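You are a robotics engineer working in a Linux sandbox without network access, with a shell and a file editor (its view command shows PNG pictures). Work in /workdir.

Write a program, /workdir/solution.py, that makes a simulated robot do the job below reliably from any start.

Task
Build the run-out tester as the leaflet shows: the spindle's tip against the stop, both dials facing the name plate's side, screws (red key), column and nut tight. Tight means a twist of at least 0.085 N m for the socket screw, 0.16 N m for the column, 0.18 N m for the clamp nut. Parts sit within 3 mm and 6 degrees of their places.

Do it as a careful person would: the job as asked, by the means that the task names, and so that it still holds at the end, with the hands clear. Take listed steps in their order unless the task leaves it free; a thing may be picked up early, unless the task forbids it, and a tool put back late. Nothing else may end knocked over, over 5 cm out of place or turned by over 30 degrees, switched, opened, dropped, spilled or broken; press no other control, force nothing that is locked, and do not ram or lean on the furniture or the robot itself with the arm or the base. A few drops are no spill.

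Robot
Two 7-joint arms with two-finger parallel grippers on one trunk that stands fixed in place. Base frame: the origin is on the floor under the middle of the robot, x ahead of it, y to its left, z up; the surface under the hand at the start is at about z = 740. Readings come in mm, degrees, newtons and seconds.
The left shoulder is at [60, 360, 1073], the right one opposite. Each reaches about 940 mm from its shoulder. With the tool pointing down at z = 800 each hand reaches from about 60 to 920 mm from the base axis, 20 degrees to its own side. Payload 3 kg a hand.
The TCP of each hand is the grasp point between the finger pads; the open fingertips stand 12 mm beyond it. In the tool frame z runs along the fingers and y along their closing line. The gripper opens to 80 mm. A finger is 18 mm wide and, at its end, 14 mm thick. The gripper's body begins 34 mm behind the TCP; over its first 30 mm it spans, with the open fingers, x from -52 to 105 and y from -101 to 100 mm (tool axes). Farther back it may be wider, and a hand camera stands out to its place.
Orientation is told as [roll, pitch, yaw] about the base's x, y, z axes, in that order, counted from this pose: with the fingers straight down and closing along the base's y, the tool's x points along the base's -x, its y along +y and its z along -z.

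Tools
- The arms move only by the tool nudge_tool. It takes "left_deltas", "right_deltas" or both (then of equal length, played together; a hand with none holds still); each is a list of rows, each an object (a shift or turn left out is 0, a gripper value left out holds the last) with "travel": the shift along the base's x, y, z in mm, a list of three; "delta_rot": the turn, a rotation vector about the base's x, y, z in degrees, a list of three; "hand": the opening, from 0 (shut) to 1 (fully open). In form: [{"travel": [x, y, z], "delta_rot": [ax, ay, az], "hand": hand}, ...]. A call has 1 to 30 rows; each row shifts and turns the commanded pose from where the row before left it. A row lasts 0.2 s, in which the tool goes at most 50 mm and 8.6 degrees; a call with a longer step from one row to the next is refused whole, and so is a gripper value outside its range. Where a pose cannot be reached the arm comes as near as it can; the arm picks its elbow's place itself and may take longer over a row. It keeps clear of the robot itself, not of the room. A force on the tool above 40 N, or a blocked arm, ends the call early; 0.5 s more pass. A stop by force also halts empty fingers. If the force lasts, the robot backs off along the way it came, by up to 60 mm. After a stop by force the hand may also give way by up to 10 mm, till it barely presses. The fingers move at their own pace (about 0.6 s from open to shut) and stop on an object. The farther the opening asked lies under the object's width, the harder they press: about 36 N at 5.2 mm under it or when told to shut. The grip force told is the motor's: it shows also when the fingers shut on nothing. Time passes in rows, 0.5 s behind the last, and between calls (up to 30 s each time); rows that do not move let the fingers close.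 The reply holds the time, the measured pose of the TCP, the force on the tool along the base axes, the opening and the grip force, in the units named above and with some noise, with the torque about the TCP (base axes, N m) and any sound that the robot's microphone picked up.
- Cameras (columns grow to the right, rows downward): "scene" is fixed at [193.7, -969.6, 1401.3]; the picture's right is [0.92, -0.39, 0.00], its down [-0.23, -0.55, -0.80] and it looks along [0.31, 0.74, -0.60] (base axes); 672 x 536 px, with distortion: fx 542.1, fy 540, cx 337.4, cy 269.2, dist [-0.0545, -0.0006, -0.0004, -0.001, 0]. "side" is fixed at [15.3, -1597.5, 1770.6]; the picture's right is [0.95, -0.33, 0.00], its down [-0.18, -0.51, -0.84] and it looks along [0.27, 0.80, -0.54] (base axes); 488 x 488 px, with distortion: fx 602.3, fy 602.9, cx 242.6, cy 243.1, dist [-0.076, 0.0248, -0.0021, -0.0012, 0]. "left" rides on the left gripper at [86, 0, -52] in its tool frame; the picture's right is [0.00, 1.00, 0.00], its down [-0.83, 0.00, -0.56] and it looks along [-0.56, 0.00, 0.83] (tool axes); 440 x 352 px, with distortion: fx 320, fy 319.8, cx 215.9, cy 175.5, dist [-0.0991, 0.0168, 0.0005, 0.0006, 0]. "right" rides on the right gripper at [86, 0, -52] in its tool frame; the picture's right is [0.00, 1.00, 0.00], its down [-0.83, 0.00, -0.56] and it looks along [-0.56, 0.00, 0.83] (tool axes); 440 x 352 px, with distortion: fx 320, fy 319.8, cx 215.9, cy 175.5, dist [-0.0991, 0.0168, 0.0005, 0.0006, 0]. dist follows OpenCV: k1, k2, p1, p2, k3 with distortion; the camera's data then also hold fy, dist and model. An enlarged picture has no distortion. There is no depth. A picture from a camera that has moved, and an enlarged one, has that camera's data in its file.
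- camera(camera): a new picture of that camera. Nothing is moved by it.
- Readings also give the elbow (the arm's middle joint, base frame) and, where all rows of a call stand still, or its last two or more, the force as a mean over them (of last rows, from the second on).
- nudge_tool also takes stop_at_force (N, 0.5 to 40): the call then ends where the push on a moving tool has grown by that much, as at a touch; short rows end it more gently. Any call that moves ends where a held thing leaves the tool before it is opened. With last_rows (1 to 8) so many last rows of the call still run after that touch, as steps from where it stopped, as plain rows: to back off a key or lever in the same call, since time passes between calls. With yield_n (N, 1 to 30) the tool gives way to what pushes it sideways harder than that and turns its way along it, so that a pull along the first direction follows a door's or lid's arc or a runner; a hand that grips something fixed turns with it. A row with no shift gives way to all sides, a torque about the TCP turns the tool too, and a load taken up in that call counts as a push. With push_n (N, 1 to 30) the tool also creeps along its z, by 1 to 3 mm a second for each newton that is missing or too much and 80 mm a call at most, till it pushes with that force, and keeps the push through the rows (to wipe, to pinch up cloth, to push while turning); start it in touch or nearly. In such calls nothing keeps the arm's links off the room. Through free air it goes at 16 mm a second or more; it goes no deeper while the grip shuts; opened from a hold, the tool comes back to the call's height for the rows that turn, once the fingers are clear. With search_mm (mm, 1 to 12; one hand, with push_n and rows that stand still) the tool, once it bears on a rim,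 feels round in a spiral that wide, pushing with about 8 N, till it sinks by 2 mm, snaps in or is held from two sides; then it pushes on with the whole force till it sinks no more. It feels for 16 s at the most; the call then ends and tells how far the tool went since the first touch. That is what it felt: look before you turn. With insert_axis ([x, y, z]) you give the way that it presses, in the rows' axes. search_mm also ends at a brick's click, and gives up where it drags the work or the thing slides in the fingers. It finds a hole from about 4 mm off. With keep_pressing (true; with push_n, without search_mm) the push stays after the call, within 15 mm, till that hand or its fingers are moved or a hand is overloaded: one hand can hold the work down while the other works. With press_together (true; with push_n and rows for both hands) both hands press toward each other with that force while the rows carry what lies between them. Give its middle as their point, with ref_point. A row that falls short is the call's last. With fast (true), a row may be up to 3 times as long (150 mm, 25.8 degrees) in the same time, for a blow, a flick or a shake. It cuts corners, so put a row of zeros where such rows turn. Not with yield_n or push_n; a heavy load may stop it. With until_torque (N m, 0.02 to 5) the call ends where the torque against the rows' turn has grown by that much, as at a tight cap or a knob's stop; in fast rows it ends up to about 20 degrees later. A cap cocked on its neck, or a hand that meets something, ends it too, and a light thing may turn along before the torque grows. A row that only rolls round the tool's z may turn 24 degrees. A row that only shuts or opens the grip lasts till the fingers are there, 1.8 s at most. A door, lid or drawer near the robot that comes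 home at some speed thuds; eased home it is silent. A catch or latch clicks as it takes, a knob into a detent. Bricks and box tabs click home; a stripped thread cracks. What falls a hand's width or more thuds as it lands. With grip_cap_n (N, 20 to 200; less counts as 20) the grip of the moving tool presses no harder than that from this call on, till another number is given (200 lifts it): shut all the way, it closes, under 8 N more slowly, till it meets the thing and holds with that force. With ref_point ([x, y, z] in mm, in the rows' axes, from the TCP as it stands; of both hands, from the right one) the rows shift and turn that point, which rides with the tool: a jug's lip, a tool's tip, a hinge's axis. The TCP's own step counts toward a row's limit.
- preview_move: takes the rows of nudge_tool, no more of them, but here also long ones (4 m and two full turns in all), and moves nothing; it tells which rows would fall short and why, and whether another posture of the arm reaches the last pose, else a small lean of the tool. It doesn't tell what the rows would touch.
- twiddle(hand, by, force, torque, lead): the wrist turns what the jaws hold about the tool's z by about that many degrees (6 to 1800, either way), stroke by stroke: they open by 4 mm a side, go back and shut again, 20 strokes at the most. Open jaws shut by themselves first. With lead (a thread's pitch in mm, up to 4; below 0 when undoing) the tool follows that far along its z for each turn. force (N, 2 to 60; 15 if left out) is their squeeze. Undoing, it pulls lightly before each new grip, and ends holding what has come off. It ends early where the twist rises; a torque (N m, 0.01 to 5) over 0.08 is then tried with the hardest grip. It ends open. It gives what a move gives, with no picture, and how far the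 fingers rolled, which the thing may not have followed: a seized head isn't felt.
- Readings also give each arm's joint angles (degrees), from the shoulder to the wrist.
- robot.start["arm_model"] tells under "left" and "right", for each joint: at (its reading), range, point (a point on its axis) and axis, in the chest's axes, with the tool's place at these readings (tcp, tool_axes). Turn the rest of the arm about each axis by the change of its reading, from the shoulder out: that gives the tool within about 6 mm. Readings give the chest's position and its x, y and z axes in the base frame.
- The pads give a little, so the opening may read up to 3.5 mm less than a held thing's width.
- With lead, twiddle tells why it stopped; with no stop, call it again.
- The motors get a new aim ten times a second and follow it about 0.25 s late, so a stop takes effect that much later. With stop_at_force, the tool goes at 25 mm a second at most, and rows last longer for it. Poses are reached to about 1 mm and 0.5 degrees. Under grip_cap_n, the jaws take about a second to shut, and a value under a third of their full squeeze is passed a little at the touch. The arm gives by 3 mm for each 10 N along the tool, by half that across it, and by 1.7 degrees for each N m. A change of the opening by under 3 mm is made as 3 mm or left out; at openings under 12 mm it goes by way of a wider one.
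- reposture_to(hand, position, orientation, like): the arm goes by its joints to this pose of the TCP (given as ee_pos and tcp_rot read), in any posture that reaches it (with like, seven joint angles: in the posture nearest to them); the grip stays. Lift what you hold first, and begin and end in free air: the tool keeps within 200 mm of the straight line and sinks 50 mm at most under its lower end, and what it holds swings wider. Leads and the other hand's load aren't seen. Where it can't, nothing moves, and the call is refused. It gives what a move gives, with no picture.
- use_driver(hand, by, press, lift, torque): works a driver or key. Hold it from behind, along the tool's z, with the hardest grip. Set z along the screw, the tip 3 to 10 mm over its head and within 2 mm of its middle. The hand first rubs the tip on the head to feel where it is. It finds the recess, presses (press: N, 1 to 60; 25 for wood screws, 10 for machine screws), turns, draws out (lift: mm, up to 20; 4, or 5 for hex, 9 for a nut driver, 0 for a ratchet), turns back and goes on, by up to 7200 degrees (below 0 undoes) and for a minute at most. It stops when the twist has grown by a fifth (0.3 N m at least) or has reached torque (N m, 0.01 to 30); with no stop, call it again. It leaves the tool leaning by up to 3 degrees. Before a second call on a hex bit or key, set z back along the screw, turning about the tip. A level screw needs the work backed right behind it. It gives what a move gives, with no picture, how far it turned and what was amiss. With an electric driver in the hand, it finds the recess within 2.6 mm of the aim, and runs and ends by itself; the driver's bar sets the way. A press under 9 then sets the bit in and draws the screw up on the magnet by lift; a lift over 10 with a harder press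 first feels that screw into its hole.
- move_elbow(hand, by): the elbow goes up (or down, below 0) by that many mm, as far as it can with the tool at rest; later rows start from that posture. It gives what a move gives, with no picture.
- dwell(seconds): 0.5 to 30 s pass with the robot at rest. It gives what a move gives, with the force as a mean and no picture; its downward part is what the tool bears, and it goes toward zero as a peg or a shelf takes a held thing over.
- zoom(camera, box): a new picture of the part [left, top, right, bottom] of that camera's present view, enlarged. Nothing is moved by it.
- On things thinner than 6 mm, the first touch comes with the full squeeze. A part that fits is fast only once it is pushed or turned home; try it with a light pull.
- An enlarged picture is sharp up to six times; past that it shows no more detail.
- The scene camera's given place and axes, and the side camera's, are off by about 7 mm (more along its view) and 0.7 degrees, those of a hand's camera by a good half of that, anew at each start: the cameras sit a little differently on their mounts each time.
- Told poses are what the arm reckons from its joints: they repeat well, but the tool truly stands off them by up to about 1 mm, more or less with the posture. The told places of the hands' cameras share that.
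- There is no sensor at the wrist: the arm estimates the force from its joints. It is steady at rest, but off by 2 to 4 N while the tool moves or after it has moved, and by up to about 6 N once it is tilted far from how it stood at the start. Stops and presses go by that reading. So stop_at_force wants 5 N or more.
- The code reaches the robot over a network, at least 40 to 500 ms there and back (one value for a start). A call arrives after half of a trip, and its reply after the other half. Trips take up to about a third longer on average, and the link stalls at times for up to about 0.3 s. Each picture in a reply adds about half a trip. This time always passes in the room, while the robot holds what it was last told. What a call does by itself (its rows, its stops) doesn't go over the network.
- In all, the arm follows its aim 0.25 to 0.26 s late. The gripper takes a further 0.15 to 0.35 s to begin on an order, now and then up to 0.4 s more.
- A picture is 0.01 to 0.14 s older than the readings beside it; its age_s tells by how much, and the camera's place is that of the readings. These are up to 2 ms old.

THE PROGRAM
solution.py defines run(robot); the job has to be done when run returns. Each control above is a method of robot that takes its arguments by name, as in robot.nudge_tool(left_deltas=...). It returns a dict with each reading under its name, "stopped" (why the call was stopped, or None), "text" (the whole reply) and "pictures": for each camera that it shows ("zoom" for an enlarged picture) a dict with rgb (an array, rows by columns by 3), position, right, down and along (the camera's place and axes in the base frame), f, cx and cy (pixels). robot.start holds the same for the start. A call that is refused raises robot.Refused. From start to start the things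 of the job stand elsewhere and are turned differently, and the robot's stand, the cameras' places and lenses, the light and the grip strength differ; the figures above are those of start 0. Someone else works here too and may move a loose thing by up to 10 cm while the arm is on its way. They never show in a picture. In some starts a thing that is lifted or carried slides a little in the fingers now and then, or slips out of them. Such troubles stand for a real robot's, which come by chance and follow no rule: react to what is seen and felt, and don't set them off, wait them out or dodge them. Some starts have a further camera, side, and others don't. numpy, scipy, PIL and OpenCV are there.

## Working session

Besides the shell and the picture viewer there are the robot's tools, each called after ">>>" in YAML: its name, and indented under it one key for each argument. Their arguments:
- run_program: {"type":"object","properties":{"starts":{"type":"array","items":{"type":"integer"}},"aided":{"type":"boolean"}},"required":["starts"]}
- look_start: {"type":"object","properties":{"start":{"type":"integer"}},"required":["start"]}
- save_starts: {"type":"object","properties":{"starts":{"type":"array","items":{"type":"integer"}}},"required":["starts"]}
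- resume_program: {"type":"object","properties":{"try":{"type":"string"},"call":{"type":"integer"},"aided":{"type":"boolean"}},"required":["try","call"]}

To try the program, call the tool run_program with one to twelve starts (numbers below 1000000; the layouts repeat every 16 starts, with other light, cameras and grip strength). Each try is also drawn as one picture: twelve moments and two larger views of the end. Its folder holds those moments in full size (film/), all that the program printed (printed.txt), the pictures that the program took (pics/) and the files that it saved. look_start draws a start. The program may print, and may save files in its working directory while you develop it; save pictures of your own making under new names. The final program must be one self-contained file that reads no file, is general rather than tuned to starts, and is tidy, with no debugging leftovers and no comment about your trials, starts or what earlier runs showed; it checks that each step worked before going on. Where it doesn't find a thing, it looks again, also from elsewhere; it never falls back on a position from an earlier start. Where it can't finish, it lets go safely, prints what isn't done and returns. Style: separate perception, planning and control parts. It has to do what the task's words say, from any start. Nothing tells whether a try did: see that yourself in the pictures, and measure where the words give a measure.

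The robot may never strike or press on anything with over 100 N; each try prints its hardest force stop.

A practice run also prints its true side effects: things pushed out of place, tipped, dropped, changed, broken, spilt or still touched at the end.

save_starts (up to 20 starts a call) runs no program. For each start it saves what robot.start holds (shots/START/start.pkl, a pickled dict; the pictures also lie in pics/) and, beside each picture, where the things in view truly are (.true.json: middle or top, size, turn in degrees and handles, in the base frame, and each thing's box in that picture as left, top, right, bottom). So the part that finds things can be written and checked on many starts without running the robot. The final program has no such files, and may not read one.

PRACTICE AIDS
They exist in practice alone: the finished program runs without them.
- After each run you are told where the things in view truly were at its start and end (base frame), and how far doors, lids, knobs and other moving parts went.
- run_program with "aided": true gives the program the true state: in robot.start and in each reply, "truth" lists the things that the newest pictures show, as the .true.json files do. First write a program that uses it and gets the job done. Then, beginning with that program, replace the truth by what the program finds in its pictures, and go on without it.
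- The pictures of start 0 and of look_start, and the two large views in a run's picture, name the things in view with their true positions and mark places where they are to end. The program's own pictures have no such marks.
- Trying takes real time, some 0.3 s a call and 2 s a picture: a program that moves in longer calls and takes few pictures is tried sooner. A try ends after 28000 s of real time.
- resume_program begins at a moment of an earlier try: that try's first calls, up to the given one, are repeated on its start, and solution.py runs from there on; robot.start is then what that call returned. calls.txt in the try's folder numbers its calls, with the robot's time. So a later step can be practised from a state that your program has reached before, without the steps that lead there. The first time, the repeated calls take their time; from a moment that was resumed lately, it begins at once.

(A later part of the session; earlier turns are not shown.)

```bash
cd /workdir && cat src/90_task.py src/85_handling.py src/70_control.py
```

```text
# ======================================================================================
# The job
# ======================================================================================

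ATTEMPTS = 6        # at each step
SETBACKS = 30       # in all


class Job:
    """Works through the leaflet. What comes next follows from what is done, so a step that comes undone is repeated."""

    def __init__(self, robot):
        self.rig, self.world = Rig(robot), World()
        self.mover = Mover(self.rig, self.world)
        self.eyes = Eyes(self.rig, self.world, self.mover)
        self.handler = Handler(self.rig, self.world, self.mover, self.eyes)
        self.fitter = Fitter(self.rig, self.world, self.mover, self.eyes, self.handler)
        self.tightener = Tightener(self.rig, self.world, self.mover, self.eyes, self.fitter)
        self.steps = leaflet_steps()
        self.seats = [seat for seats in self.steps for seat in seats]
        self.surveyed = self.key_out = self.inspected = False
        self.tried = Counter()

    @property
    def key(self):
        return self.world.loose(KEY)[0]

    def seat_of(self, kind):
        return next(seat for seat in self.seats if seat.kind is kind)

    def open_steps(self):
        """What is still to do, in order: (words, action, the seat that it is about, if any)."""
        if not self.surveyed:
            yield "find the base and the parts", self.survey, ()
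        for seats in self.steps:
            for seat in seats:
                if seat.part is None:
                    yield f"put in the {seat.kind.name}", self.put, (seat,)
            for seat in seats:
                if not seat.finished and (seat.thread or seat.kind is SPINDLE):
                    words = f"tighten the {seat.kind.name}" if seat.thread else "push the spindle against the stop"
                    yield words, self.finish, (seat,)
            if seats[0].kind is SCREW and self.key_out:
                yield "put the key back", self.stow_key, ()
        if not self.inspected:
            yield "check the finished tester", self.inspect, ()

    def run(self):
        failures = Counter()
        for words, action, seats in iter(lambda: next(self.open_steps(), None), None):
            try:
                action(*seats)
            except Setback as setback:
                print(f"Could not {words}: {setback}.")
                failures[action, seats] += 1
                if failures[action, seats] >= ATTEMPTS or sum(failures.values()) >= SETBACKS:
                    break
                self.recover(seats, thorough=failures[action, seats] % 2 == 0)
        self.withdraw()
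        undone = [words for words, _, _ in self.open_steps()]
        print("Not done: " + "; ".join(undone) + "." if undone else "The run-out tester is built.")

    # ---- the steps

    def survey(self):
        self.eyes.survey()
        self.surveyed = True

    def put(self, seat):
        for arm in self.rig.arms:
            if arm.load is self.key:
                self.empty(arm)
        base, held = self.world.base, [arm.load for arm in self.rig.arms]

        def within(part, limits):
            return part.T is not None and part not in held and \
                any((np.array(unlike(part.kind, part.T, base.T @ T)) < limits).all() for T in seat.rests(seat.loose))

        part = min(self.world.loose(seat.kind),
                   key=lambda each: (not within(each, (20, 180)), each not in held, self.tried[each], each.T is None))
        self.tried[part] += 1
        if within(part, (20, 180)):
            self.eyes.locate(part)
        if not within(part, (2, 4)):
            contact = self.fitter.put_in(part, seat)
            if seat.by_hand:
                self.tightener.start_thread(contact)
            self.fitter.release(contact, base, seat.rests)
        self.note(seat, part)

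    def finish(self, seat):
        if seat.kind is SPINDLE:
            self.fitter.push_home(seat)
        elif seat.by_hand:
            self.tightener.tighten(seat, self.seat_of(ARM))
        else:
            self.key_out = True
            self.tightener.drive(seat, self.key)
        seat.finished = True
        for clamped in self.seats:
            if seat.kind is NUT and clamped.sag is not None:
                clamped.part.T = self.world.base.T @ clamped.T

    def stow_key(self):
        """The tester does not depend on this, so after a second try the key is left lying."""
        self.tried[KEY] += 1
        self.key_out = self.tried[KEY] < 2
        self.fitter.stow(self.key)
        self.key_out = False

    def inspect(self):
        self.audit(self.seats)
        spindle = self.seat_of(SPINDLE)
        if spindle.part and self.eyes.slid_by(spindle.part) > 1.5:
            spindle.finished = False
        self.inspected = len(list(self.open_steps())) == 1
        if not self.inspected:
            raise Failure("a part has left its place")

    def note(self, seat, part):
        """Notes which part, if any, is in a seat."""
        seat.part, seat.finished = part, False
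        self.world.built = [seat.part for seat in self.seats if seat.part]

    # ---- when something has gone wrong

    def audit(self, seats):
        """Looks whether those parts that are neither screwed tight nor shut in are still in their seats."""
        base = self.world.base
        for seat in seats:
            shut_in = any(other.kind is CAPTOR.get(seat.kind) for other in self.world.built)
            if seat.part and not shut_in and not (seat.thread and seat.finished) and \
                    not self.eyes.finds_at(seat.part, base, seat.rests(inverse(base.T) @ seat.part.T)):
                self.note(seat, None)

    def recover(self, seats, thorough):
        """Gets the hands clear and the picture of the bench right again, above all at some seats."""
        for arm in self.rig.arms:
            with contextlib.suppress(Setback):
                self.mover.get_clear(arm)
        with contextlib.suppress(Setback):
            self.eyes.find_strays()
        for arm in self.rig.arms:
            if arm.load and thorough:
                self.empty(arm)
        with contextlib.suppress(Setback):
            self.audit(self.seats if thorough else seats)

    def empty(self, arm):
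        """Frees a hand: the key goes back into its block if it can, all else is laid down."""
        with contextlib.suppress(Setback):
            if arm.load.kind is KEY:
                self.fitter.stow(arm.load)
        with contextlib.suppress(Setback):
            if arm.load:
                self.handler.put_down(arm)

    def withdraw(self):
        """Lays down what the hands still hold, and takes them up and away."""
        for arm in self.rig.arms:
            with contextlib.suppress(Setback):
                self.mover.get_clear(arm)
            if arm.load:
                self.empty(arm)
        for arm in self.rig.arms:
            with contextlib.suppress(Setback):
                self.mover.park(arm)


def run(robot):
    Job(robot).run()
# ======================================================================================
# Control: taking parts, passing them from hand to hand, and laying them down
# ======================================================================================

FROM_THE_OPEN = 9.0     # about what a plan costs at most for a part that lies in the open


class Handler:
    def __init__(self, rig, world, mover, eyes):
        self.rig, self.world, self.mover, self.eyes = rig, world, mover, eyes
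        self.planner = Planner(world, rig.arms)

    def fetch(self, part, goals, entry, coaxial=False):
        """Gets a part into a hand that can put it at one of the goals, and returns that hand's arm."""
        for arm in self.rig.arms:
            if arm.load is part:
                if (arm.grasp.coaxial or not coaxial) and self.planner.put(arm, goals, entry):
                    return arm
                plan = self.planner.pass_on(arm, goals, entry, coaxial)
                if plan:
                    return self.hand_over(part, plan)
            if arm.load:
                self.put_down(arm)
        plan = self.uncover(part, goals, entry, coaxial)
        self.pick(part, plan.take)
        return self.hand_over(part, plan) if plan.give else plan.take.arm

    def uncover(self, part, goals, entry, coaxial):
        """Finds a part and moves what is in the way, or the part itself, till there is a good plan for it."""
        moved = []
        while len(moved) < 5:
            self.eyes.locate(part)
            others = [other for other in self.world.loose() if other.T is not None and other not in moved + [part]
                      and other.kind is not KEY]
            on_top = lying_on(part, others)
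            if on_top:
                moved.append(on_top[0])
                self.eyes.locate(on_top[0])
                self.lay_aside(on_top[0])
                continue
            plan = self.planner.plan(part, goals, entry, coaxial)
            if plan and (plan.cost < FROM_THE_OPEN + 2 or part in moved):
                return plan
            limit = plan.cost - FROM_THE_OPEN if plan else np.inf
            neighbours = [] if plan else [other for other in sorted(others, key=part.distance_to) if part.distance_to(other) < 40]
            nuisance = next((each for each in [part] + neighbours if moved.count(each) < 2 and self.lay_aside(each, limit)), None)
            if nuisance:
                moved.append(nuisance)
            elif plan:
                return plan
            else:
                break
        raise Failure(f"no grasp of the {part.kind.name} was found")

    def lay_aside(self, part, limit=np.inf):
        """Moves a part into the open; tells whether there was a way to that costs less than limit."""
        plan = self.planner.aside(part)
        if plan is None or plan.cost > limit:
            return False
        self.pick(part, plan.take)
        self.lay_down(plan.put, LIFT)
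        return True

    def approach(self, contact, T):
        """Travels to the pose T before a contact. One that cannot be got to is shunned from then on."""
        try:
            self.mover.travel(contact.arm, T, contact.posture, contact.T)
        except Failure:
            self.planner.shunned.append((contact.arm, contact.T))
            raise

    def pick(self, part, contact):
        arm = contact.arm
        self.mover.park(self.rig.other(arm))
        self.rig.grip(arm, contact.opening)
        self.approach(contact, backed(contact.T, STAND_OFF))
        before = part.T
        self.eyes.sight(arm, part)
        self.world.set_down(part)
        self.close_in(part, contact, shifted(contact.T, (part.T @ inverse(before) @ contact.T - contact.T)[:3, 3]))
        self.mover.rise(arm)
        if not contact.grasp.rough:
            self.eyes.in_hand(arm)

    def close_in(self, part, contact, T):
        """Goes straight in to the tool pose T and shuts the jaws on the part."""
        arm, width = contact.arm, contact.grasp.width
        self.mover.slide(arm, backed(T, 22))
        self.mover.slide(arm, shifted(T, (arm.aim[:3, 3] - arm.T[:3, 3]) * (1, 1, 0)), 4.0, 10.0)
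        tips = apply(arm.T, hand_shape(arm.width).corners)
        deep_enough = contact.grasp.spot + (T - arm.T)[:3, 3] @ T[:3, 2] < 10.6 or (tips[:, 2] - self.world.floor(tips)).min() < 2
        if gap(arm.T, T)[0] < 3 and deep_enough:
            self.rig.grip(arm, 0)
            if (2 if contact.grasp.rough else width - 3.8) < arm.width < width + 2.5:
                missed = apply(inverse(arm.T), T[:3, 3]) * (1, 0, 1)
                arm.pinch = arm.width if contact.grasp.rough else width
                return arm.holds(part, arm.T @ pose(missed) @ inverse(contact.grasp.T))
            self.rig.grip(arm, contact.opening)
        self.planner.shunned.append((arm, contact.T))
        self.mover.slide(arm, backed(arm.aim, STAND_OFF))
        raise Failure(f"the {part.kind.name} was missed")

    def hand_over(self, part, plan):
        giver, taker = plan.give.arm, plan.receive.arm
        self.mover.park(taker)
        self.rig.grip(taker, plan.receive.opening)
        self.mover.travel(giver, plan.give.T, plan.give.posture)
        self.eyes.in_hand(giver)
        target = lambda: part.T @ inverse(plan.give.part_pose) @ plan.receive.T
        if self.mover.room(taker, part).around(hand_shape(plan.receive.opening), target(), 2) < 0.5:
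            raise Failure(f"the {part.kind.name} has slid in the fingers")
        self.mover.travel(taker, backed(target(), STAND_OFF), plan.receive.posture, target())
        self.eyes.sight(taker, part)
        giver.holds(part, part.T)
        self.close_in(part, plan.receive, target())
        self.let_go(giver, plan.give.opening)
        self.mover.park(giver)
        self.eyes.in_hand(taker)
        return taker

    def let_go(self, arm, opening):
        arm.holds(None)
        self.rig.grip(arm, opening)
        self.mover.slide(arm, backed(arm.aim, 15), 5.0)
        self.mover.slide(arm, backed(arm.aim, STAND_OFF - 15))

    def lay_down(self, contact, lift):
        """Comes down to a contact that is lift over the floor, and on till the part or a finger touches; lets go there."""
        arm = contact.arm
        self.approach(contact, shifted(contact.T, 30 * Z))
        self.mover.slide(arm, shifted(contact.T, 12 * Z))
        self.mover.slide(arm, shifted(contact.T, -(lift + 0.5) * Z), 2.0, 6.0)
        self.let_go(arm, contact.opening)

    def put_down(self, arm):
        """Lays what a hand holds in the open: if need be with the fingers straight down, however the part then lies."""
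        part, R = arm.load, arm.load.T[:3, :3]
        upright = aligning(arm.T[:3, 2], -Z) @ R
        self.mover.park(self.rig.other(arm))
        for level, lift in ((at_rest(part.kind, R), LIFT), (at_rest(part.kind, upright), LIFT), (upright, 13)):
            contact = self.planner.put(arm, resting_places(self.world, part, level, lift))
            if contact:
                return self.lay_down(contact, lift)
        raise Failure(f"no place was found for the {part.kind.name}")
# ======================================================================================
# Control: the two arms
# ======================================================================================

SIDES = ("left", "right")


class Arm:
    """One arm: its last readings, the pose that it was last told, and the part that it holds."""

    def __init__(self, side, start):
        self.side, self.sign = side, 1 if side == "left" else -1
        chest = pose(start["chest position"], np.array(start["chest axes"], float).T)
        self.chain = Chain(start["arm_model"][side], chest)
        self.load = self.hold = self.first_hold = self.pinch = None
        self.read(start)
        self.aim = self.T
        self.camera = Camera(apply(inverse(self.T), start["pictures"][side]["position"]))

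    def read(self, reply):
        get = lambda name: np.array(reply[f"{self.side}_{name}"], float)
        self.T = pose(get("ee_pos"), Rotation.from_euler("xyz", get("tcp_rot"), degrees=True).as_matrix() @ DOWN)
        self.joints, self.force, self.torque = get("joint angles"), get("contact_force"), get("wrist_torque")
        self.width = float(get("grip_width"))
        if self.load:
            self.load.T = self.T @ self.hold

    def holds(self, part, T=None, anew=True):
        """Notes which part the hand holds, if any, and where that is; anew unless it is the same hold, better seen."""
        self.load = part
        if part:
            part.T, self.hold = T, inverse(self.T) @ T
            self.first_hold = self.hold if anew else self.first_hold

    @property
    def grasp(self):
        return Grasp(inverse(self.hold), self.pinch, 0, True)

    @property
    def hand(self):
        return Thing(hand_kind(round(self.width)), self.T)


def rows_of(poses):
    """The rows that lead through poses. The robot takes shifts in tenths of a millimetre."""
    travels = np.diff([(T[:3, 3] - poses[0][:3, 3]).round(1) for T in poses], axis=0).round(1)
    return [{"travel": travel.tolist(), "delta_rot": rotvec(b[:3, :3] @ a[:3, :3].T).round(4).tolist()}
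            for travel, a, b in zip(travels, poses, poses[1:])]


class Rig:
    """The robot's controls, with the arms' state kept up to date."""

    def __init__(self, robot):
        self.robot = robot
        self.arms = [Arm(side, robot.start) for side in SIDES]

    def other(self, arm):
        return self.arms[arm is self.arms[0]]

    def call(self, tool, **arguments):
        try:
            reply = getattr(self.robot, tool)(**arguments)
        except self.robot.Refused as refusal:
            raise Refusal(f"{tool} was refused: {refusal}") from refusal
        if "left_ee_pos" in reply:
            for arm in self.arms:
                arm.read(reply)
        return reply

    def work(self, tool, arm, **arguments):
        """Calls a control that moves an arm by itself."""
        reply = self.call(tool, hand=arm.side, **arguments)
        arm.aim = arm.T
        self.check_holds(reply)
        return reply

    def check_holds(self, reply):
        """Raises Slip if a hand's jaws have shut past its part, which is then taken to lie below."""
        if "left the tool" in (reply["stopped"] or ""):
            self.call("dwell", seconds=1.0)
        for arm in self.arms:
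            part = arm.load
            if part and arm.width < max(min(arm.pinch - 4.5, 0.5 * arm.pinch), 1.5):
                arm.holds(None)
                part.T = shifted(part.T, (BOARD_Z + 8 - part.centre[2]) * Z)
                raise Slip(f"the {part.kind.name} has slipped out")

    def swing(self, arm, T, posture):
        """Turns the joints evenly to a pose, and to the posture there that is nearest to the one given."""
        angles = Rotation.from_matrix(T[:3, :3] @ DOWN).as_euler("xyz", degrees=True)
        reply = self.work("reposture_to", arm, position=T[:3, 3].tolist(), orientation=angles.tolist(), like=posture.tolist())
        if reply["stopped"] or gap(arm.T, T)[0] > 6:
            raise Failure(f"the {arm.side} arm did not arrive ({reply['stopped']})")
        arm.aim = T

    def play(self, arm, path, opening=None, **options):
        """Sends poses as rows, 30 a call; returns the last reply, which may tell of a stop."""
        for first in range(0, len(path), 30):
            poses = [arm.aim] + path[first:first + 30]
            rows = rows_of(poses)
            if opening is not None:
                rows[0]["hand"] = float(np.clip(opening / FULL_OPENING, 0, 1))
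            arm.aim = poses[-1]
            reply = self.call("nudge_tool", **{arm.side + "_deltas": rows}, **options)
            astray = opening is None and (np.array(gap(arm.aim, arm.T)) > (2.5, 1.2)).any() and np.linalg.norm(arm.force) < 6
            if "on the row's line" in reply["text"]:
                arm.aim = min((T for a, b in zip(poses, poses[1:]) for T in [a] + glide(a, b, step=0.2, turn_step=0.5)),
                              key=lambda T: sum(gap(T, arm.T)))
            elif reply["stopped"] or astray or "push_n" in options:
                arm.aim = arm.T
            self.check_holds(reply)
            if reply["stopped"]:
                break
        return reply

    def grip(self, arm, opening):
        return self.play(arm, [arm.aim], opening)

    def allows(self, arm, path):
        """Whether the robot itself finds a path in reach."""
        poses = [arm.aim] + path[::-1][::len(path) // 30 + 1][::-1]
        return "every row is in reach" in self.call("preview_move", **{arm.side + "_deltas": rows_of(poses)})["text"]
```

```bash
cd /workdir && cat src/80_looking.py
```

```text
# ======================================================================================
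# Perception on the move: where the hands look from, and what they look for
# ======================================================================================

SURE = 0.45     # the least rating at which a part counts as seen from close by
SHOWN = 0.38    # the least edge score at which a part is taken to be just where it is expected
IN_PLACE = 0.25  # the least edge score at which the base or a board is taken to be where it was

# From where the left hand sees its half of the bench, and the right one mirrored: x, y, distance, pitch and yaw.
LOOKOUTS = ((520, 290, 520, 34, 0), (770, 300, 600, 2, 0), (520, 680, 600, 2, 90))


def camera_pose(point, distance, yaw, pitch):
    """The tool pose at which its camera looks at a point; at pitch 34 it looks straight down."""
    R = tool_rotation(yaw, pitch)
    return pose(point - R @ apply(CAMERA_IN_TOOL, distance * Z), R)


def ball(centre, radius):
    return centre + radius * directions(24)


class Eyes:
    """Keeps the world up to date by the hands' cameras."""

    def __init__(self, rig, world, mover):
        self.rig, self.world, self.mover = rig, world, mover
        self.strays = []            # the base and the boards, if they have been seen to have left their places
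        self.doubts = Counter()     # how often a doubtful sighting of a part has been acted on
        self.alarms = []            # things that were not seen where they were expected, with that pose and the eye
        self.first_views, self.first_places = [], []        # the bench and the parts as they were at the start

    def view(self, arm, points=None):
        """A picture by an arm's camera; with points, enlarged to hold just them."""
        if points is None:
            picture = self.rig.call("camera", camera=arm.side)["pictures"][arm.side]
        else:
            lens = self.rig.robot.start["pictures"][arm.side]
            size = np.array(np.shape(lens["rgb"])[1::-1])
            q = apply(inverse(arm.T @ CAMERA_IN_TOOL @ arm.camera.mount), points)
            pixels = np.clip(q[:, :2] / np.maximum(q[:, 2:], 20) * lens["f"] + (lens["cx"], lens["cy"]), 0, size)
            half = size / 2 * np.clip(((np.ptp(pixels, axis=0) + 10) / size).max(), 1 / 6, 1)
            middle = np.clip((pixels.min(0) + pixels.max(0)) / 2, half, size - half)
            box = np.rint([*(middle - half), *(middle + half)]).astype(int).tolist()
            picture = self.rig.call("zoom", camera=arm.side, box=box)["pictures"]["zoom"]
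        return View(picture, arm.camera, [arm.hand, self.rig.other(arm).hand])

    def arm_for(self, point):
        """The arm that is to look at a point: an empty one on that side. The other gets out of its way."""
        arm = min(self.rig.arms, key=lambda each: 1000 * bool(each.load) + abs(point[1] - 300 * each.sign)
                  + 0.25 * np.linalg.norm(each.T[:3, 3] - point))
        self.mover.park(self.rig.other(arm))
        return arm

    def go_and_see(self, arm, points, distance, earlier=(), but=(), pitches=(0, 17, -20, -35)):
        """Takes the camera to where it sees most of some points, and from another side than the earlier views."""
        centre, room, options = points.mean(0), self.mover.room(arm), []
        things = [thing for thing in self.world.things(*but) if np.linalg.norm(thing.centre - centre) < thing.shape.radius + 200]
        for yaw, pitch, far in itertools.product(range(0, 360, 30), pitches, (1, 1.3)):
            T = camera_pose(centre, far * distance, yaw, pitch)
            if arm.chain.cramped(T):
                continue
            eye = apply(T, CAMERA_IN_TOOL[:3, 3])
            hidden = np.any([thing.shape.hides(apply(inverse(thing.T), points), apply(inverse(thing.T), eye), 1.0)
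                             for thing in things], axis=0)
            novelty = min([angle_between(eye - centre, view.eye - centre) for view in earlier] + [50])
            options.append((3 * np.mean(hidden) - novelty / 25 + gap(arm.T, T)[1] / 220 + 2 * far - min(pitch, 0) / 25, T))
        tried = []
        for cost, T in sorted(options, key=lambda option: option[0]):
            if len(tried) < 6 and self.mover.clearance(room, arm, T) >= BERTH:
                q = room.posture(arm.chain, T)
                tried += [] if q is None else [(cost + arm.chain.strain(q), T)]
        for _, T in sorted(tried, key=lambda option: option[0]):
            with contextlib.suppress(Failure):
                return self.mover.travel(arm, T)
        raise Failure("a place cannot be looked at")

    def views_of(self, arm, points, distance, count):
        views = []
        for _ in range(count):
            self.go_and_see(arm, points, distance, views)
            views.append(self.view(arm))
        return views

    def overview(self, arm, point, distance, pitch=34, yaw=0):
        """A wide picture of a point, as nearly from above, or at that pitch, as the arm's reach allows."""
        goals = [camera_pose(np.array(point, float), distance, yaw, pitch - less) for less in (0, 10, 20, 30)]
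        easy = [T for T in goals if any(arm.chain.strain(arm.chain.postures(T)[:1]) < 1)]
        self.mover.travel(arm, (easy + goals[-1:])[0])
        return self.view(arm)

    def look_out(self, arm, x, y, distance, pitch, yaw):
        return self.overview(arm, (x, y * arm.sign, TABLE_Z), distance, pitch, yaw * arm.sign)

    # ---- the first look round

    def survey(self):
        """Finds the boards, the base and the things behind them, and learns how the cameras sit."""
        world, arms = self.world, self.rig.arms
        self.first_views = [self.look_out(arm, *lookout) for lookout in LOOKOUTS for arm in arms]
        for arm in arms:
            own = [view for view in self.first_views if view.camera is arm.camera]
            arm.camera.balance(own[0].rgb)
            find_mount(own)
        views = self.first_views[:4]
        self.find_boards(views)
        self.find_scenery(views)
        self.find_base(views)
        close = []
        for board in world.boards:
            arm = self.arm_for(board.centre)
            close.append([self.overview(arm, board.T[:3, 3], 420)])
            for _ in range(2):
                self.go_and_see(arm, apply(board.T, rectangle((-80, 80), (-80, 80), 60)), 380, close[-1], pitches=(6,))
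                close[-1].append(self.view(arm))
        for arm in arms[::1 if arm is arms[0] else -1]:
            self.mover.park(self.rig.other(arm))
            views += self.views_of(arm, apply(world.base.T, rectangle((-80, 80), (-60, 60), 1)), 260, 3)
        self.calibrate(views + close[0] + close[1])
        for board in world.boards:
            missing = [part for part in world.parts if HOME[part.kind] is board.kind]
            near = lambda points: world.on_bench(points) & (board.shape.distance(apply(inverse(board.T), points)) < 110)
            self.find(missing, min(close, key=lambda three: np.linalg.norm(three[0].eye - board.centre)), near)
        self.first_places = [Thing(part.kind, part.T) for part in world.known()]

    def find_boards(self, views):
        for x in (400, 640, None):
            boards = []
            for _ in range(2):
                boards += filter(None, [find_fixture(VEE_BOARD, views, BOARD_Z, np.arange(0, 180, 2.5), boards)])
            if len(boards) == 2:
                self.world.boards = boards
                return
            if x:
                views += [self.overview(arm, (x, 260 * arm.sign, TABLE_Z), 560) for arm in self.rig.arms]
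        raise Failure("the boards with the parts were not found")

    def find_scenery(self, views):
        boards = self.world.boards
        leaflet = find_fixture(LEAFLET, views, TABLE_Z, np.arange(-125, -54, 2.5), boards)
        cloth = find_cloth(views, min(board.centre[0] for board in boards) + 60)
        self.world.scenery = list(filter(None, (leaflet, cloth)))

    def find_base(self, views):
        between = np.mean([board.T[:3, 3] for board in self.world.boards], axis=0)
        for shift in ((0, 0, 0), (80, 0, 0), (-80, 0, 0), (0, 150, 0), (0, -150, 0)):
            views.append(self.overview(self.arm_for(between + shift), between + shift, 480))
            base = find_fixture(BASE, views[-1:], BASE_Z, np.arange(0, 180, 3), self.world.boards)
            if base and base.score > 1.3 and views[-1].inside(views[-1].project(base.T[:3, 3]), 70):
                self.world.base.T = base.T
                return
        raise Failure("the base was not found")

    def calibrate(self, views):
        """Fits the base, the boards and the cameras' mounts to all views together."""
        world = self.world
        for reaches in ((10, 7, 5, 4, 3), (4, 3, 2, 1.5, 1.2)):
            things = [world.base] + world.boards
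            priors = [lying_flat(levelled(thing)) for thing in things]
            fit(things, views, reaches, things, priors, [arm.camera for arm in self.rig.arms], stride=2)
            world.base.T = identify([world.base], [BASE], views)[0].T
            world.boards = identify(world.boards, [VEE_BOARD, GAUGE_BOARD], views)
            self.track(views)
            self.strays = []
        for thing in world.scenery:
            if thing.kind is LEAFLET:
                fit([thing], views, (10, 6, 4, 2), world.things(), [lying_flat(thing.T)])

    # ---- loose parts

    def evidence(self, views, *but):
        fixtures = [thing for thing in self.world.fixtures if thing.kind.colour != SOFT]
        return Evidence(views, fixtures, self.world.known(*but))

    def find(self, missing, views, allowed):
        evidence = self.evidence(views)
        evidence.find(missing, allowed, self.world.holders)
        for part in missing:
            if part.T is not None:
                self.world.set_down(part)
        return evidence

    def confirm(self, part, point=None):
        """Looks closely at a part, or for it at a point; tells whether it is there. Its neighbours are fitted too."""
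        world, kind = self.world, part.kind
        point = part.centre if point is None else point
        arm, views = self.arm_for(point), []
        target = ball(point, 0.4 * kind.shape.radius) if part.T is None else apply(part.T, some(kind.shape.spots[0], 40))
        for count in (2, 3):
            while len(views) < count:
                self.go_and_see(arm, target, 210 + 0.4 * kind.shape.radius, views, (part,))
                if not views:
                    self.track([self.view(arm)])
                views.append(self.view(arm, ball(point, kind.shape.radius + 22)))
            evidence = self.evidence(views, part)
            rated = [] if part.T is None else [evidence.polish(kind, *evidence.settle(kind, part.T))]
            holders = [T for T in world.holders(kind) if np.linalg.norm(apply(T, kind.shape.centre) - point) < 15]
            rated += [(score + 0.15, T) for score, T in (evidence.settle(kind, T, True, PLAY_IN_HOLDER) for T in holders)]
            if not rated or rated[0][0] < SURE + 0.15:
                near = lambda points: np.linalg.norm(points - point, axis=1) < kind.shape.radius + 25
                rated += evidence.search(kind, near, most=2)
            score, T = max(rated, key=lambda entry: entry[0], default=(0, None))
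            if score > SURE + 0.1 or score < FOUND - 0.1:
                break
        if score < SURE - 0.1:
            return False
        part.T, part.score = T, score
        near = [other for other in world.loose() if other.T is not None and other is not self.rig.other(arm).load
                and np.linalg.norm(other.centre - point) < kind.shape.radius + other.shape.radius + 15]
        fit(near, views, (2, 1.2, 0.8), world.things(),
            [Prior(other.T, *(PLAY_IN_HOLDER if world.in_holder(other) else ((1.5,) * 3, (3,) * 3))) for other in near])
        for other in near:
            world.set_down(other)
        return True

    def locate(self, part):
        """Makes sure where a part is; if it is not where it was, searches round there and then everywhere."""
        world, doubtful, looked_at = self.world, [], []
        sure = SURE + 0.13 * (part.kind in (SCREW, KEY))        # any dark gap looks somewhat like their shanks

        def seen(point=None):
            if self.confirm(part, point):
                if part.score >= sure:
                    return True
                doubtful.append((part.score, part.T))
            part.T = None
            return False

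        def any_seen(points):
            for point in points:
                if all(np.linalg.norm(point - other) > 15 for other in looked_at):
                    looked_at.append(point)
                    with contextlib.suppress(Failure):
                        if seen(point):
                            return True
            return False

        spots = [] if part.T is None else [(np.array([*part.centre[:2], BOARD_Z]), 340)]
        if part.T is not None and seen():
            return
        self.find_strays()
        fixtures = sorted(world.boards + [world.base], key=lambda thing: (thing.kind is not HOME[part.kind], thing.kind is not BASE))
        corners = [[(p, 270) for p in apply(thing.T, rectangle((-95, 95), (-100, 100), 0))] for thing in fixtures]
        spots += [(fixtures[0].T[:3, 3], 380), *corners[0], *((thing.T[:3, 3], 380) for thing in fixtures[1:]), *corners[1], *corners[2]]
        for count, (centre, distance) in enumerate(spots):
            if doubtful and count >= 2 + 4 * self.doubts[part]:
                break
            with contextlib.suppress(Failure):
                views = self.views_of(self.arm_for(centre), centre + rectangle((-60, 60), (-60, 60), 25), distance, 3)
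                self.track(views)
                self.forget_moved(views)
                missing = [part] + [other for other in world.loose() if other.T is None and other is not part]
                evidence = self.find(missing, views, world.on_bench)
                if part.T is not None and seen() or any_seen(evidence.places(part.kind, world.on_bench, 3)):
                    return
            if count == 0 and any_seen(self.new_places(part.kind, centre)):
                return
        if not doubtful:
            raise Failure(f"the {part.kind.name} was not found")
        part.score, part.T = max(doubtful, key=lambda rated: rated[0])
        self.doubts[part] += 1

    def new_places(self, kind, near):
        """Where something like a part of a kind has turned up since the start; first on the side of a point."""
        for arm in sorted(self.rig.arms, key=lambda each: -each.sign * near[1]):
            views, changes = [], []
            for lookout, before in zip(LOOKOUTS, (view for view in self.first_views if view.camera is arm.camera)):
                with contextlib.suppress(Failure):
                    self.mover.park(self.rig.other(arm))
                    views.append(self.look_out(arm, *lookout))
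                    before.place()
                    changes.append(views[-1].changes(before, self.world.known() + self.first_places))
            evidence = self.evidence(views)
            evidence.heed(changes)
            yield from evidence.places(kind, self.world.in_reach, 3)

    def forget_moved(self, views):
        """Drops the poses of loose parts that these views would show but do not."""
        for part in self.world.loose():
            if part.T is not None and all(part is not arm.load for arm in self.rig.arms):
                evidence = self.evidence(views, part)
                if evidence.rate(part)[1] > 1.5 and evidence.settle(part.kind, part.T, True)[0] < FOUND - 0.15:
                    part.T = None

    def alarm(self, thing, view):
        """Raises Failure, as a view does not show a thing; unless the thing has proved to be there after such a view."""
        proved = any(other is thing and unlike(thing.kind, T, thing.T)[0] < 4 and np.linalg.norm(eye - view.eye) < 40
                     for other, T, eye in self.alarms) and thing not in self.strays
        if not proved:
            self.alarms.append((thing, thing.T, view.eye))
            self.strays += [thing] * (thing not in self.strays + self.world.parts)
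            raise Failure(f"the {thing.kind.name} is not where it was")

    def sight(self, arm, part):
        """Fits a part to one more look, from where the hand is about to take it."""
        views = [self.view(arm, ball(part.centre, part.shape.radius + 10))]
        seen, others = Thing(part.kind, part.T), self.world.things(part)
        fit([seen], views, (4, 2.5, 1.5, 0.8), others, [Prior(part.T, (0.8,) * 3, (1.2,) * 3)])
        distance, angle = unlike(part.kind, seen.T, part.T)
        part.score, share = self.evidence(views, part).rate(seen, True)
        shown = part.score > FOUND - 0.1 or edge_score(seen, views, others)[0] > SHOWN
        if share > 0.25 and shown and distance < 4 and angle < 8:
            part.T = seen.T
        elif share > 0.25:
            self.alarm(part, views[0])

    # ---- parts in the hand, and where they go

    def in_hand(self, arm, views=None):
        """Fits the part that a hand holds; it may have slid or turned between the pads."""
        part, others, axes = arm.load, self.world.things(arm.load), arm.T[:3, :3]
        views = views or [self.view(arm, ball(part.centre, part.shape.radius + 6))]

        def attempt(dx, dz, angle, doubt):
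            thing = Thing(part.kind, arm.T @ pose((dx, 0, dz), turn(Y, angle)) @ (arm.hold if doubt > 1 else arm.first_hold))
            prior = Prior(thing.T, (0.8 * doubt, 0.2, 0.6 * doubt), (0.3 * doubt, 1.5 * doubt, 0.3), axes, arm.T[:3, 3])
            fit([thing], views, (3, 2, 1.2, 0.7), others, [prior])
            score, share = edge_score(thing, views, others)
            moved = np.linalg.norm(apply(thing.T @ inverse(part.T), arm.T[:3, 3]) - arm.T[:3, 3])
            return score * min(1.0, share / 0.3) - 0.015 * moved - 0.003 * abs(angle) - 0.02 * doubt, thing.T

        rated = [attempt(0, 0, 0, 1), attempt(0, 0, 0, 3)]
        if max(score for score, _ in rated) < SHOWN:
            rated += [attempt(*start, 3) for start in itertools.product((0, -5, 5), (0, 5), (0, -8, 8, -18, 18))]
        part.score, T = max(rated, key=lambda entry: entry[0])
        if part.score > SHOWN - 0.08:
            arm.holds(part, T, anew=T is not rated[0][1])

    def refit(self, fixture, views, least=0.0):
        """Fits the base or a board to some views; a change of less than least (mm) is left out."""
        others = self.world.things(fixture)

        def attempt(reaches, doubt, shift=0):
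            seen = Thing(fixture.kind, shifted(fixture.T, shift))
            prior = Prior(levelled(seen), (1.5 * doubt, 1.5 * doubt, 0.5), (0.15, 0.15, 0.6 * doubt))
            fit([seen], views, reaches, others, [prior])
            return edge_score(seen, views, others)[0] - 0.01 * doubt, seen.T

        wide = (10, 7, 4, 2.5, 1.5, 0.8)
        rated = [attempt(wide[2:], 1), attempt(wide, 5)]
        if max(score for score, _ in rated) < IN_PLACE + 0.05:
            rated += [attempt(wide[1:], 5, 14 * way) for way in (X, -X, Y, -Y)]
        fixture.score, T = max(rated, key=lambda entry: entry[0])
        if fixture.score < IN_PLACE:
            if edge_score(fixture, views, others)[1] > 0.2:
                self.alarm(fixture, views[0])
            return
        self.strays = [thing for thing in self.strays if thing is not fixture]
        corners = fixture.shape.corners
        if np.linalg.norm(apply(T, corners) - apply(fixture.T, corners), axis=1).max() >= least:
            self.world.move(fixture, T)

    def track(self, views):
        """Follows the base and the boards, as far as some wide views show them."""
        for fixture in [self.world.base] + self.world.boards:
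            showing = [view for view in views if edge_score(fixture, [view], self.world.things(fixture))[1] > 0.35]
            with contextlib.suppress(Failure):
                if showing:
                    self.refit(fixture, showing, least=4.0)

    def find_strays(self):
        for fixture in list(self.strays):
            with contextlib.suppress(Failure):
                self.find_again(fixture)

    def find_again(self, fixture):
        """Looks for the base or a board that is no longer where it was."""
        world, arm = self.world, self.arm_for(fixture.centre)
        others = [thing for thing in [world.base] + world.boards if thing is not fixture]
        views = [self.overview(arm, fixture.T[:3, 3], 480)]
        found = find_fixture(fixture.kind, views, fixture.T[2, 3], heading(fixture.T[:3, 0]) + np.arange(-60, 61, 3), others)
        if found and np.linalg.norm(found.centre - fixture.centre) < 160:
            world.move(fixture, found.T)
        self.refit(fixture, self.views_of(arm, apply(fixture.T, rectangle((-80, 80), (-60, 60), 1)), 280, 2))

    def offset(self, things, views, point):
        """How far some built-in things stand off their places, near a point."""
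        def attempt(reaches, doubt):
            seen = [Thing(thing.kind, thing.T) for thing in things]
            others = self.world.things(*things) + seen
            fit(seen, views, reaches, others, [Prior(thing.T, (0.8 * doubt, 0.8 * doubt, 0.3), (0.6, 0.6, 0.6 * doubt)) for thing in things])
            return np.mean([edge_score(thing, views, others)[0] for thing in seen]) - 0.02 * doubt, seen

        seen = max(attempt((2, 1.2, 0.7), 1), attempt((5, 3, 2, 1.2, 0.7), 4), key=lambda rated: rated[0])[1]
        shifts = [apply(new.T @ inverse(old.T), point) - point for new, old in zip(seen, things)]
        return np.mean(shifts, axis=0) * (1, 1, 0)

    def line_up(self, arm, fixture, goal, mates):
        """Looks at a held part and at its goal in a fixture's frame; returns the pose that the part is to take."""
        part = arm.load
        mouth = part.shape.foot(part.T) - HOVER * Z
        views = [self.view(arm), self.view(arm, np.vstack([apply(part.T, part.shape.corners), ball(mouth, 22)]))]
        self.in_hand(arm, views)
        self.refit(fixture, views)
        G = shifted(fixture.T @ goal, self.offset(mates, views, mouth) if mates else 0)
        return pose(G[:3, 3], aligning(part.T[:3, 2], G[:3, 2]) @ part.T[:3, :3]) if part.kind.round else G

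    def socket(self, arm, near):
        """Looks at the key's tip and at the socket under it; returns the sight line to the socket and the heading of a flat."""
        key, others = Thing(KEY, arm.load.T), self.world.things(arm.load)
        view = self.view(arm, ball((near + key.T[:3, 3]) / 2, 13))
        fit([key], [view], (3, 2, 1, 0.6), others, [Prior(key.T, (0.1,) * 3, (0.5, 3, 0.2), arm.T[:3, :3], arm.T[:3, 3])])
        arm.holds(arm.load, key.T)
        arm.load.score, middle, flat = socket_in(view, near)
        if arm.load.score < SOCKET_SEEN:
            raise Failure("the screw's socket is not to be seen")
        return (view.eye, middle - view.eye), flat

    def finds_at(self, part, fixture, poses, arm=None):
        """Tells that a part stands at one of some poses in a fixture's frame, unless it is seen not to.

        An arm that has just let go of it looks first; in doubt it is looked at from up to three more sides.
        Without such an arm the part has been seen there before, and less will do. The spindle can lie askew
        and seem right from one side, so it takes two."""
        least, sides = SHOWN if arm else SHOWN - 0.08, 2 if part.kind is SPINDLE else 1

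        def verdict(views):
            verdicts = []
            for T in poses:
                part.T = fixture.T @ T
                verdicts.append(self.shows(part, views, least))
                if verdicts[-1]:
                    return True
            part.T = fixture.T @ poses[0]
            return False if False in verdicts else None

        part.T = fixture.T @ poses[0]
        if arm and sides == 1 and verdict([self.view(arm, ball(part.centre, part.shape.radius + 8))]):
            return True
        arm, wide, close = self.arm_for(part.centre), [], []
        for _ in range(3):
            self.go_and_see(arm, apply(part.T, some(part.shape.spots[0], 20)), 210 + 0.4 * part.shape.radius, wide, (part,))
            wide.append(self.view(arm))
            close.append(self.view(arm, ball(part.centre, part.shape.radius + 12)))
            self.refit(fixture, wide)
            if len(close) >= sides and verdict(close):
                return True
        return verdict(close) is None

    def shows(self, part, views, least):
        """Whether some views bear out a part's pose; None if they do not show that place."""
        seen, others = Thing(part.kind, part.T), self.world.things(part)
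        fit([seen], views, (3, 2, 1.2), others, [Prior(part.T, (1.0,) * 3, (2.0,) * 3)])
        part.score, share = edge_score(seen, views, others)
        distance, angle = unlike(part.kind, seen.T, part.T)
        return None if share < 0.2 else bool(part.score > least and distance < 3 and angle < 6)

    def slid_by(self, part):
        """Measures how far a built-in part stands off its pose along its own axis, by its far end."""
        end = apply(part.T, part.shape.corners[:, 2].max() * Z)
        arm = self.arm_for(end)
        self.go_and_see(arm, ball(end, 10), 200, but=(part,))
        views = [self.view(arm), self.view(arm, ball(end, 40))]
        self.refit(self.world.base, views)
        return self.offset([part], views, end) @ part.T[:3, 2]

    def height_over(self, arm, seat):
        """Measures how far a threaded part stands above its seat."""
        part, base = seat.part, self.world.base
        views = [self.view(arm), self.view(arm, ball(part.centre, part.shape.radius + 12))]
        self.refit(base, views)
        rated, others = [], self.world.things(part)
        for height in np.arange(0, seat.thread.length + 2, 1.5):
            seen = Thing(part.kind, shifted(base.T @ seat.T, height * Z))
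            fit([seen], views, (1.5, 1, 0.7), others, [Prior(seen.T, (0.2, 0.2, 1.5), (0.2,) * 3)])
            rated.append((edge_score(seen, views, others)[0], apply(inverse(base.T), seen.T[:3, 3])[2] - seat.T[2, 3]))
        part.score, height = max(rated)
        if part.score < SHOWN - 0.05:
            raise Failure(f"the {part.kind.name} is not on its thread")
        part.T = base.T @ shifted(seat.T, max(height, 0) * Z)
        return max(height, 0.0)
```

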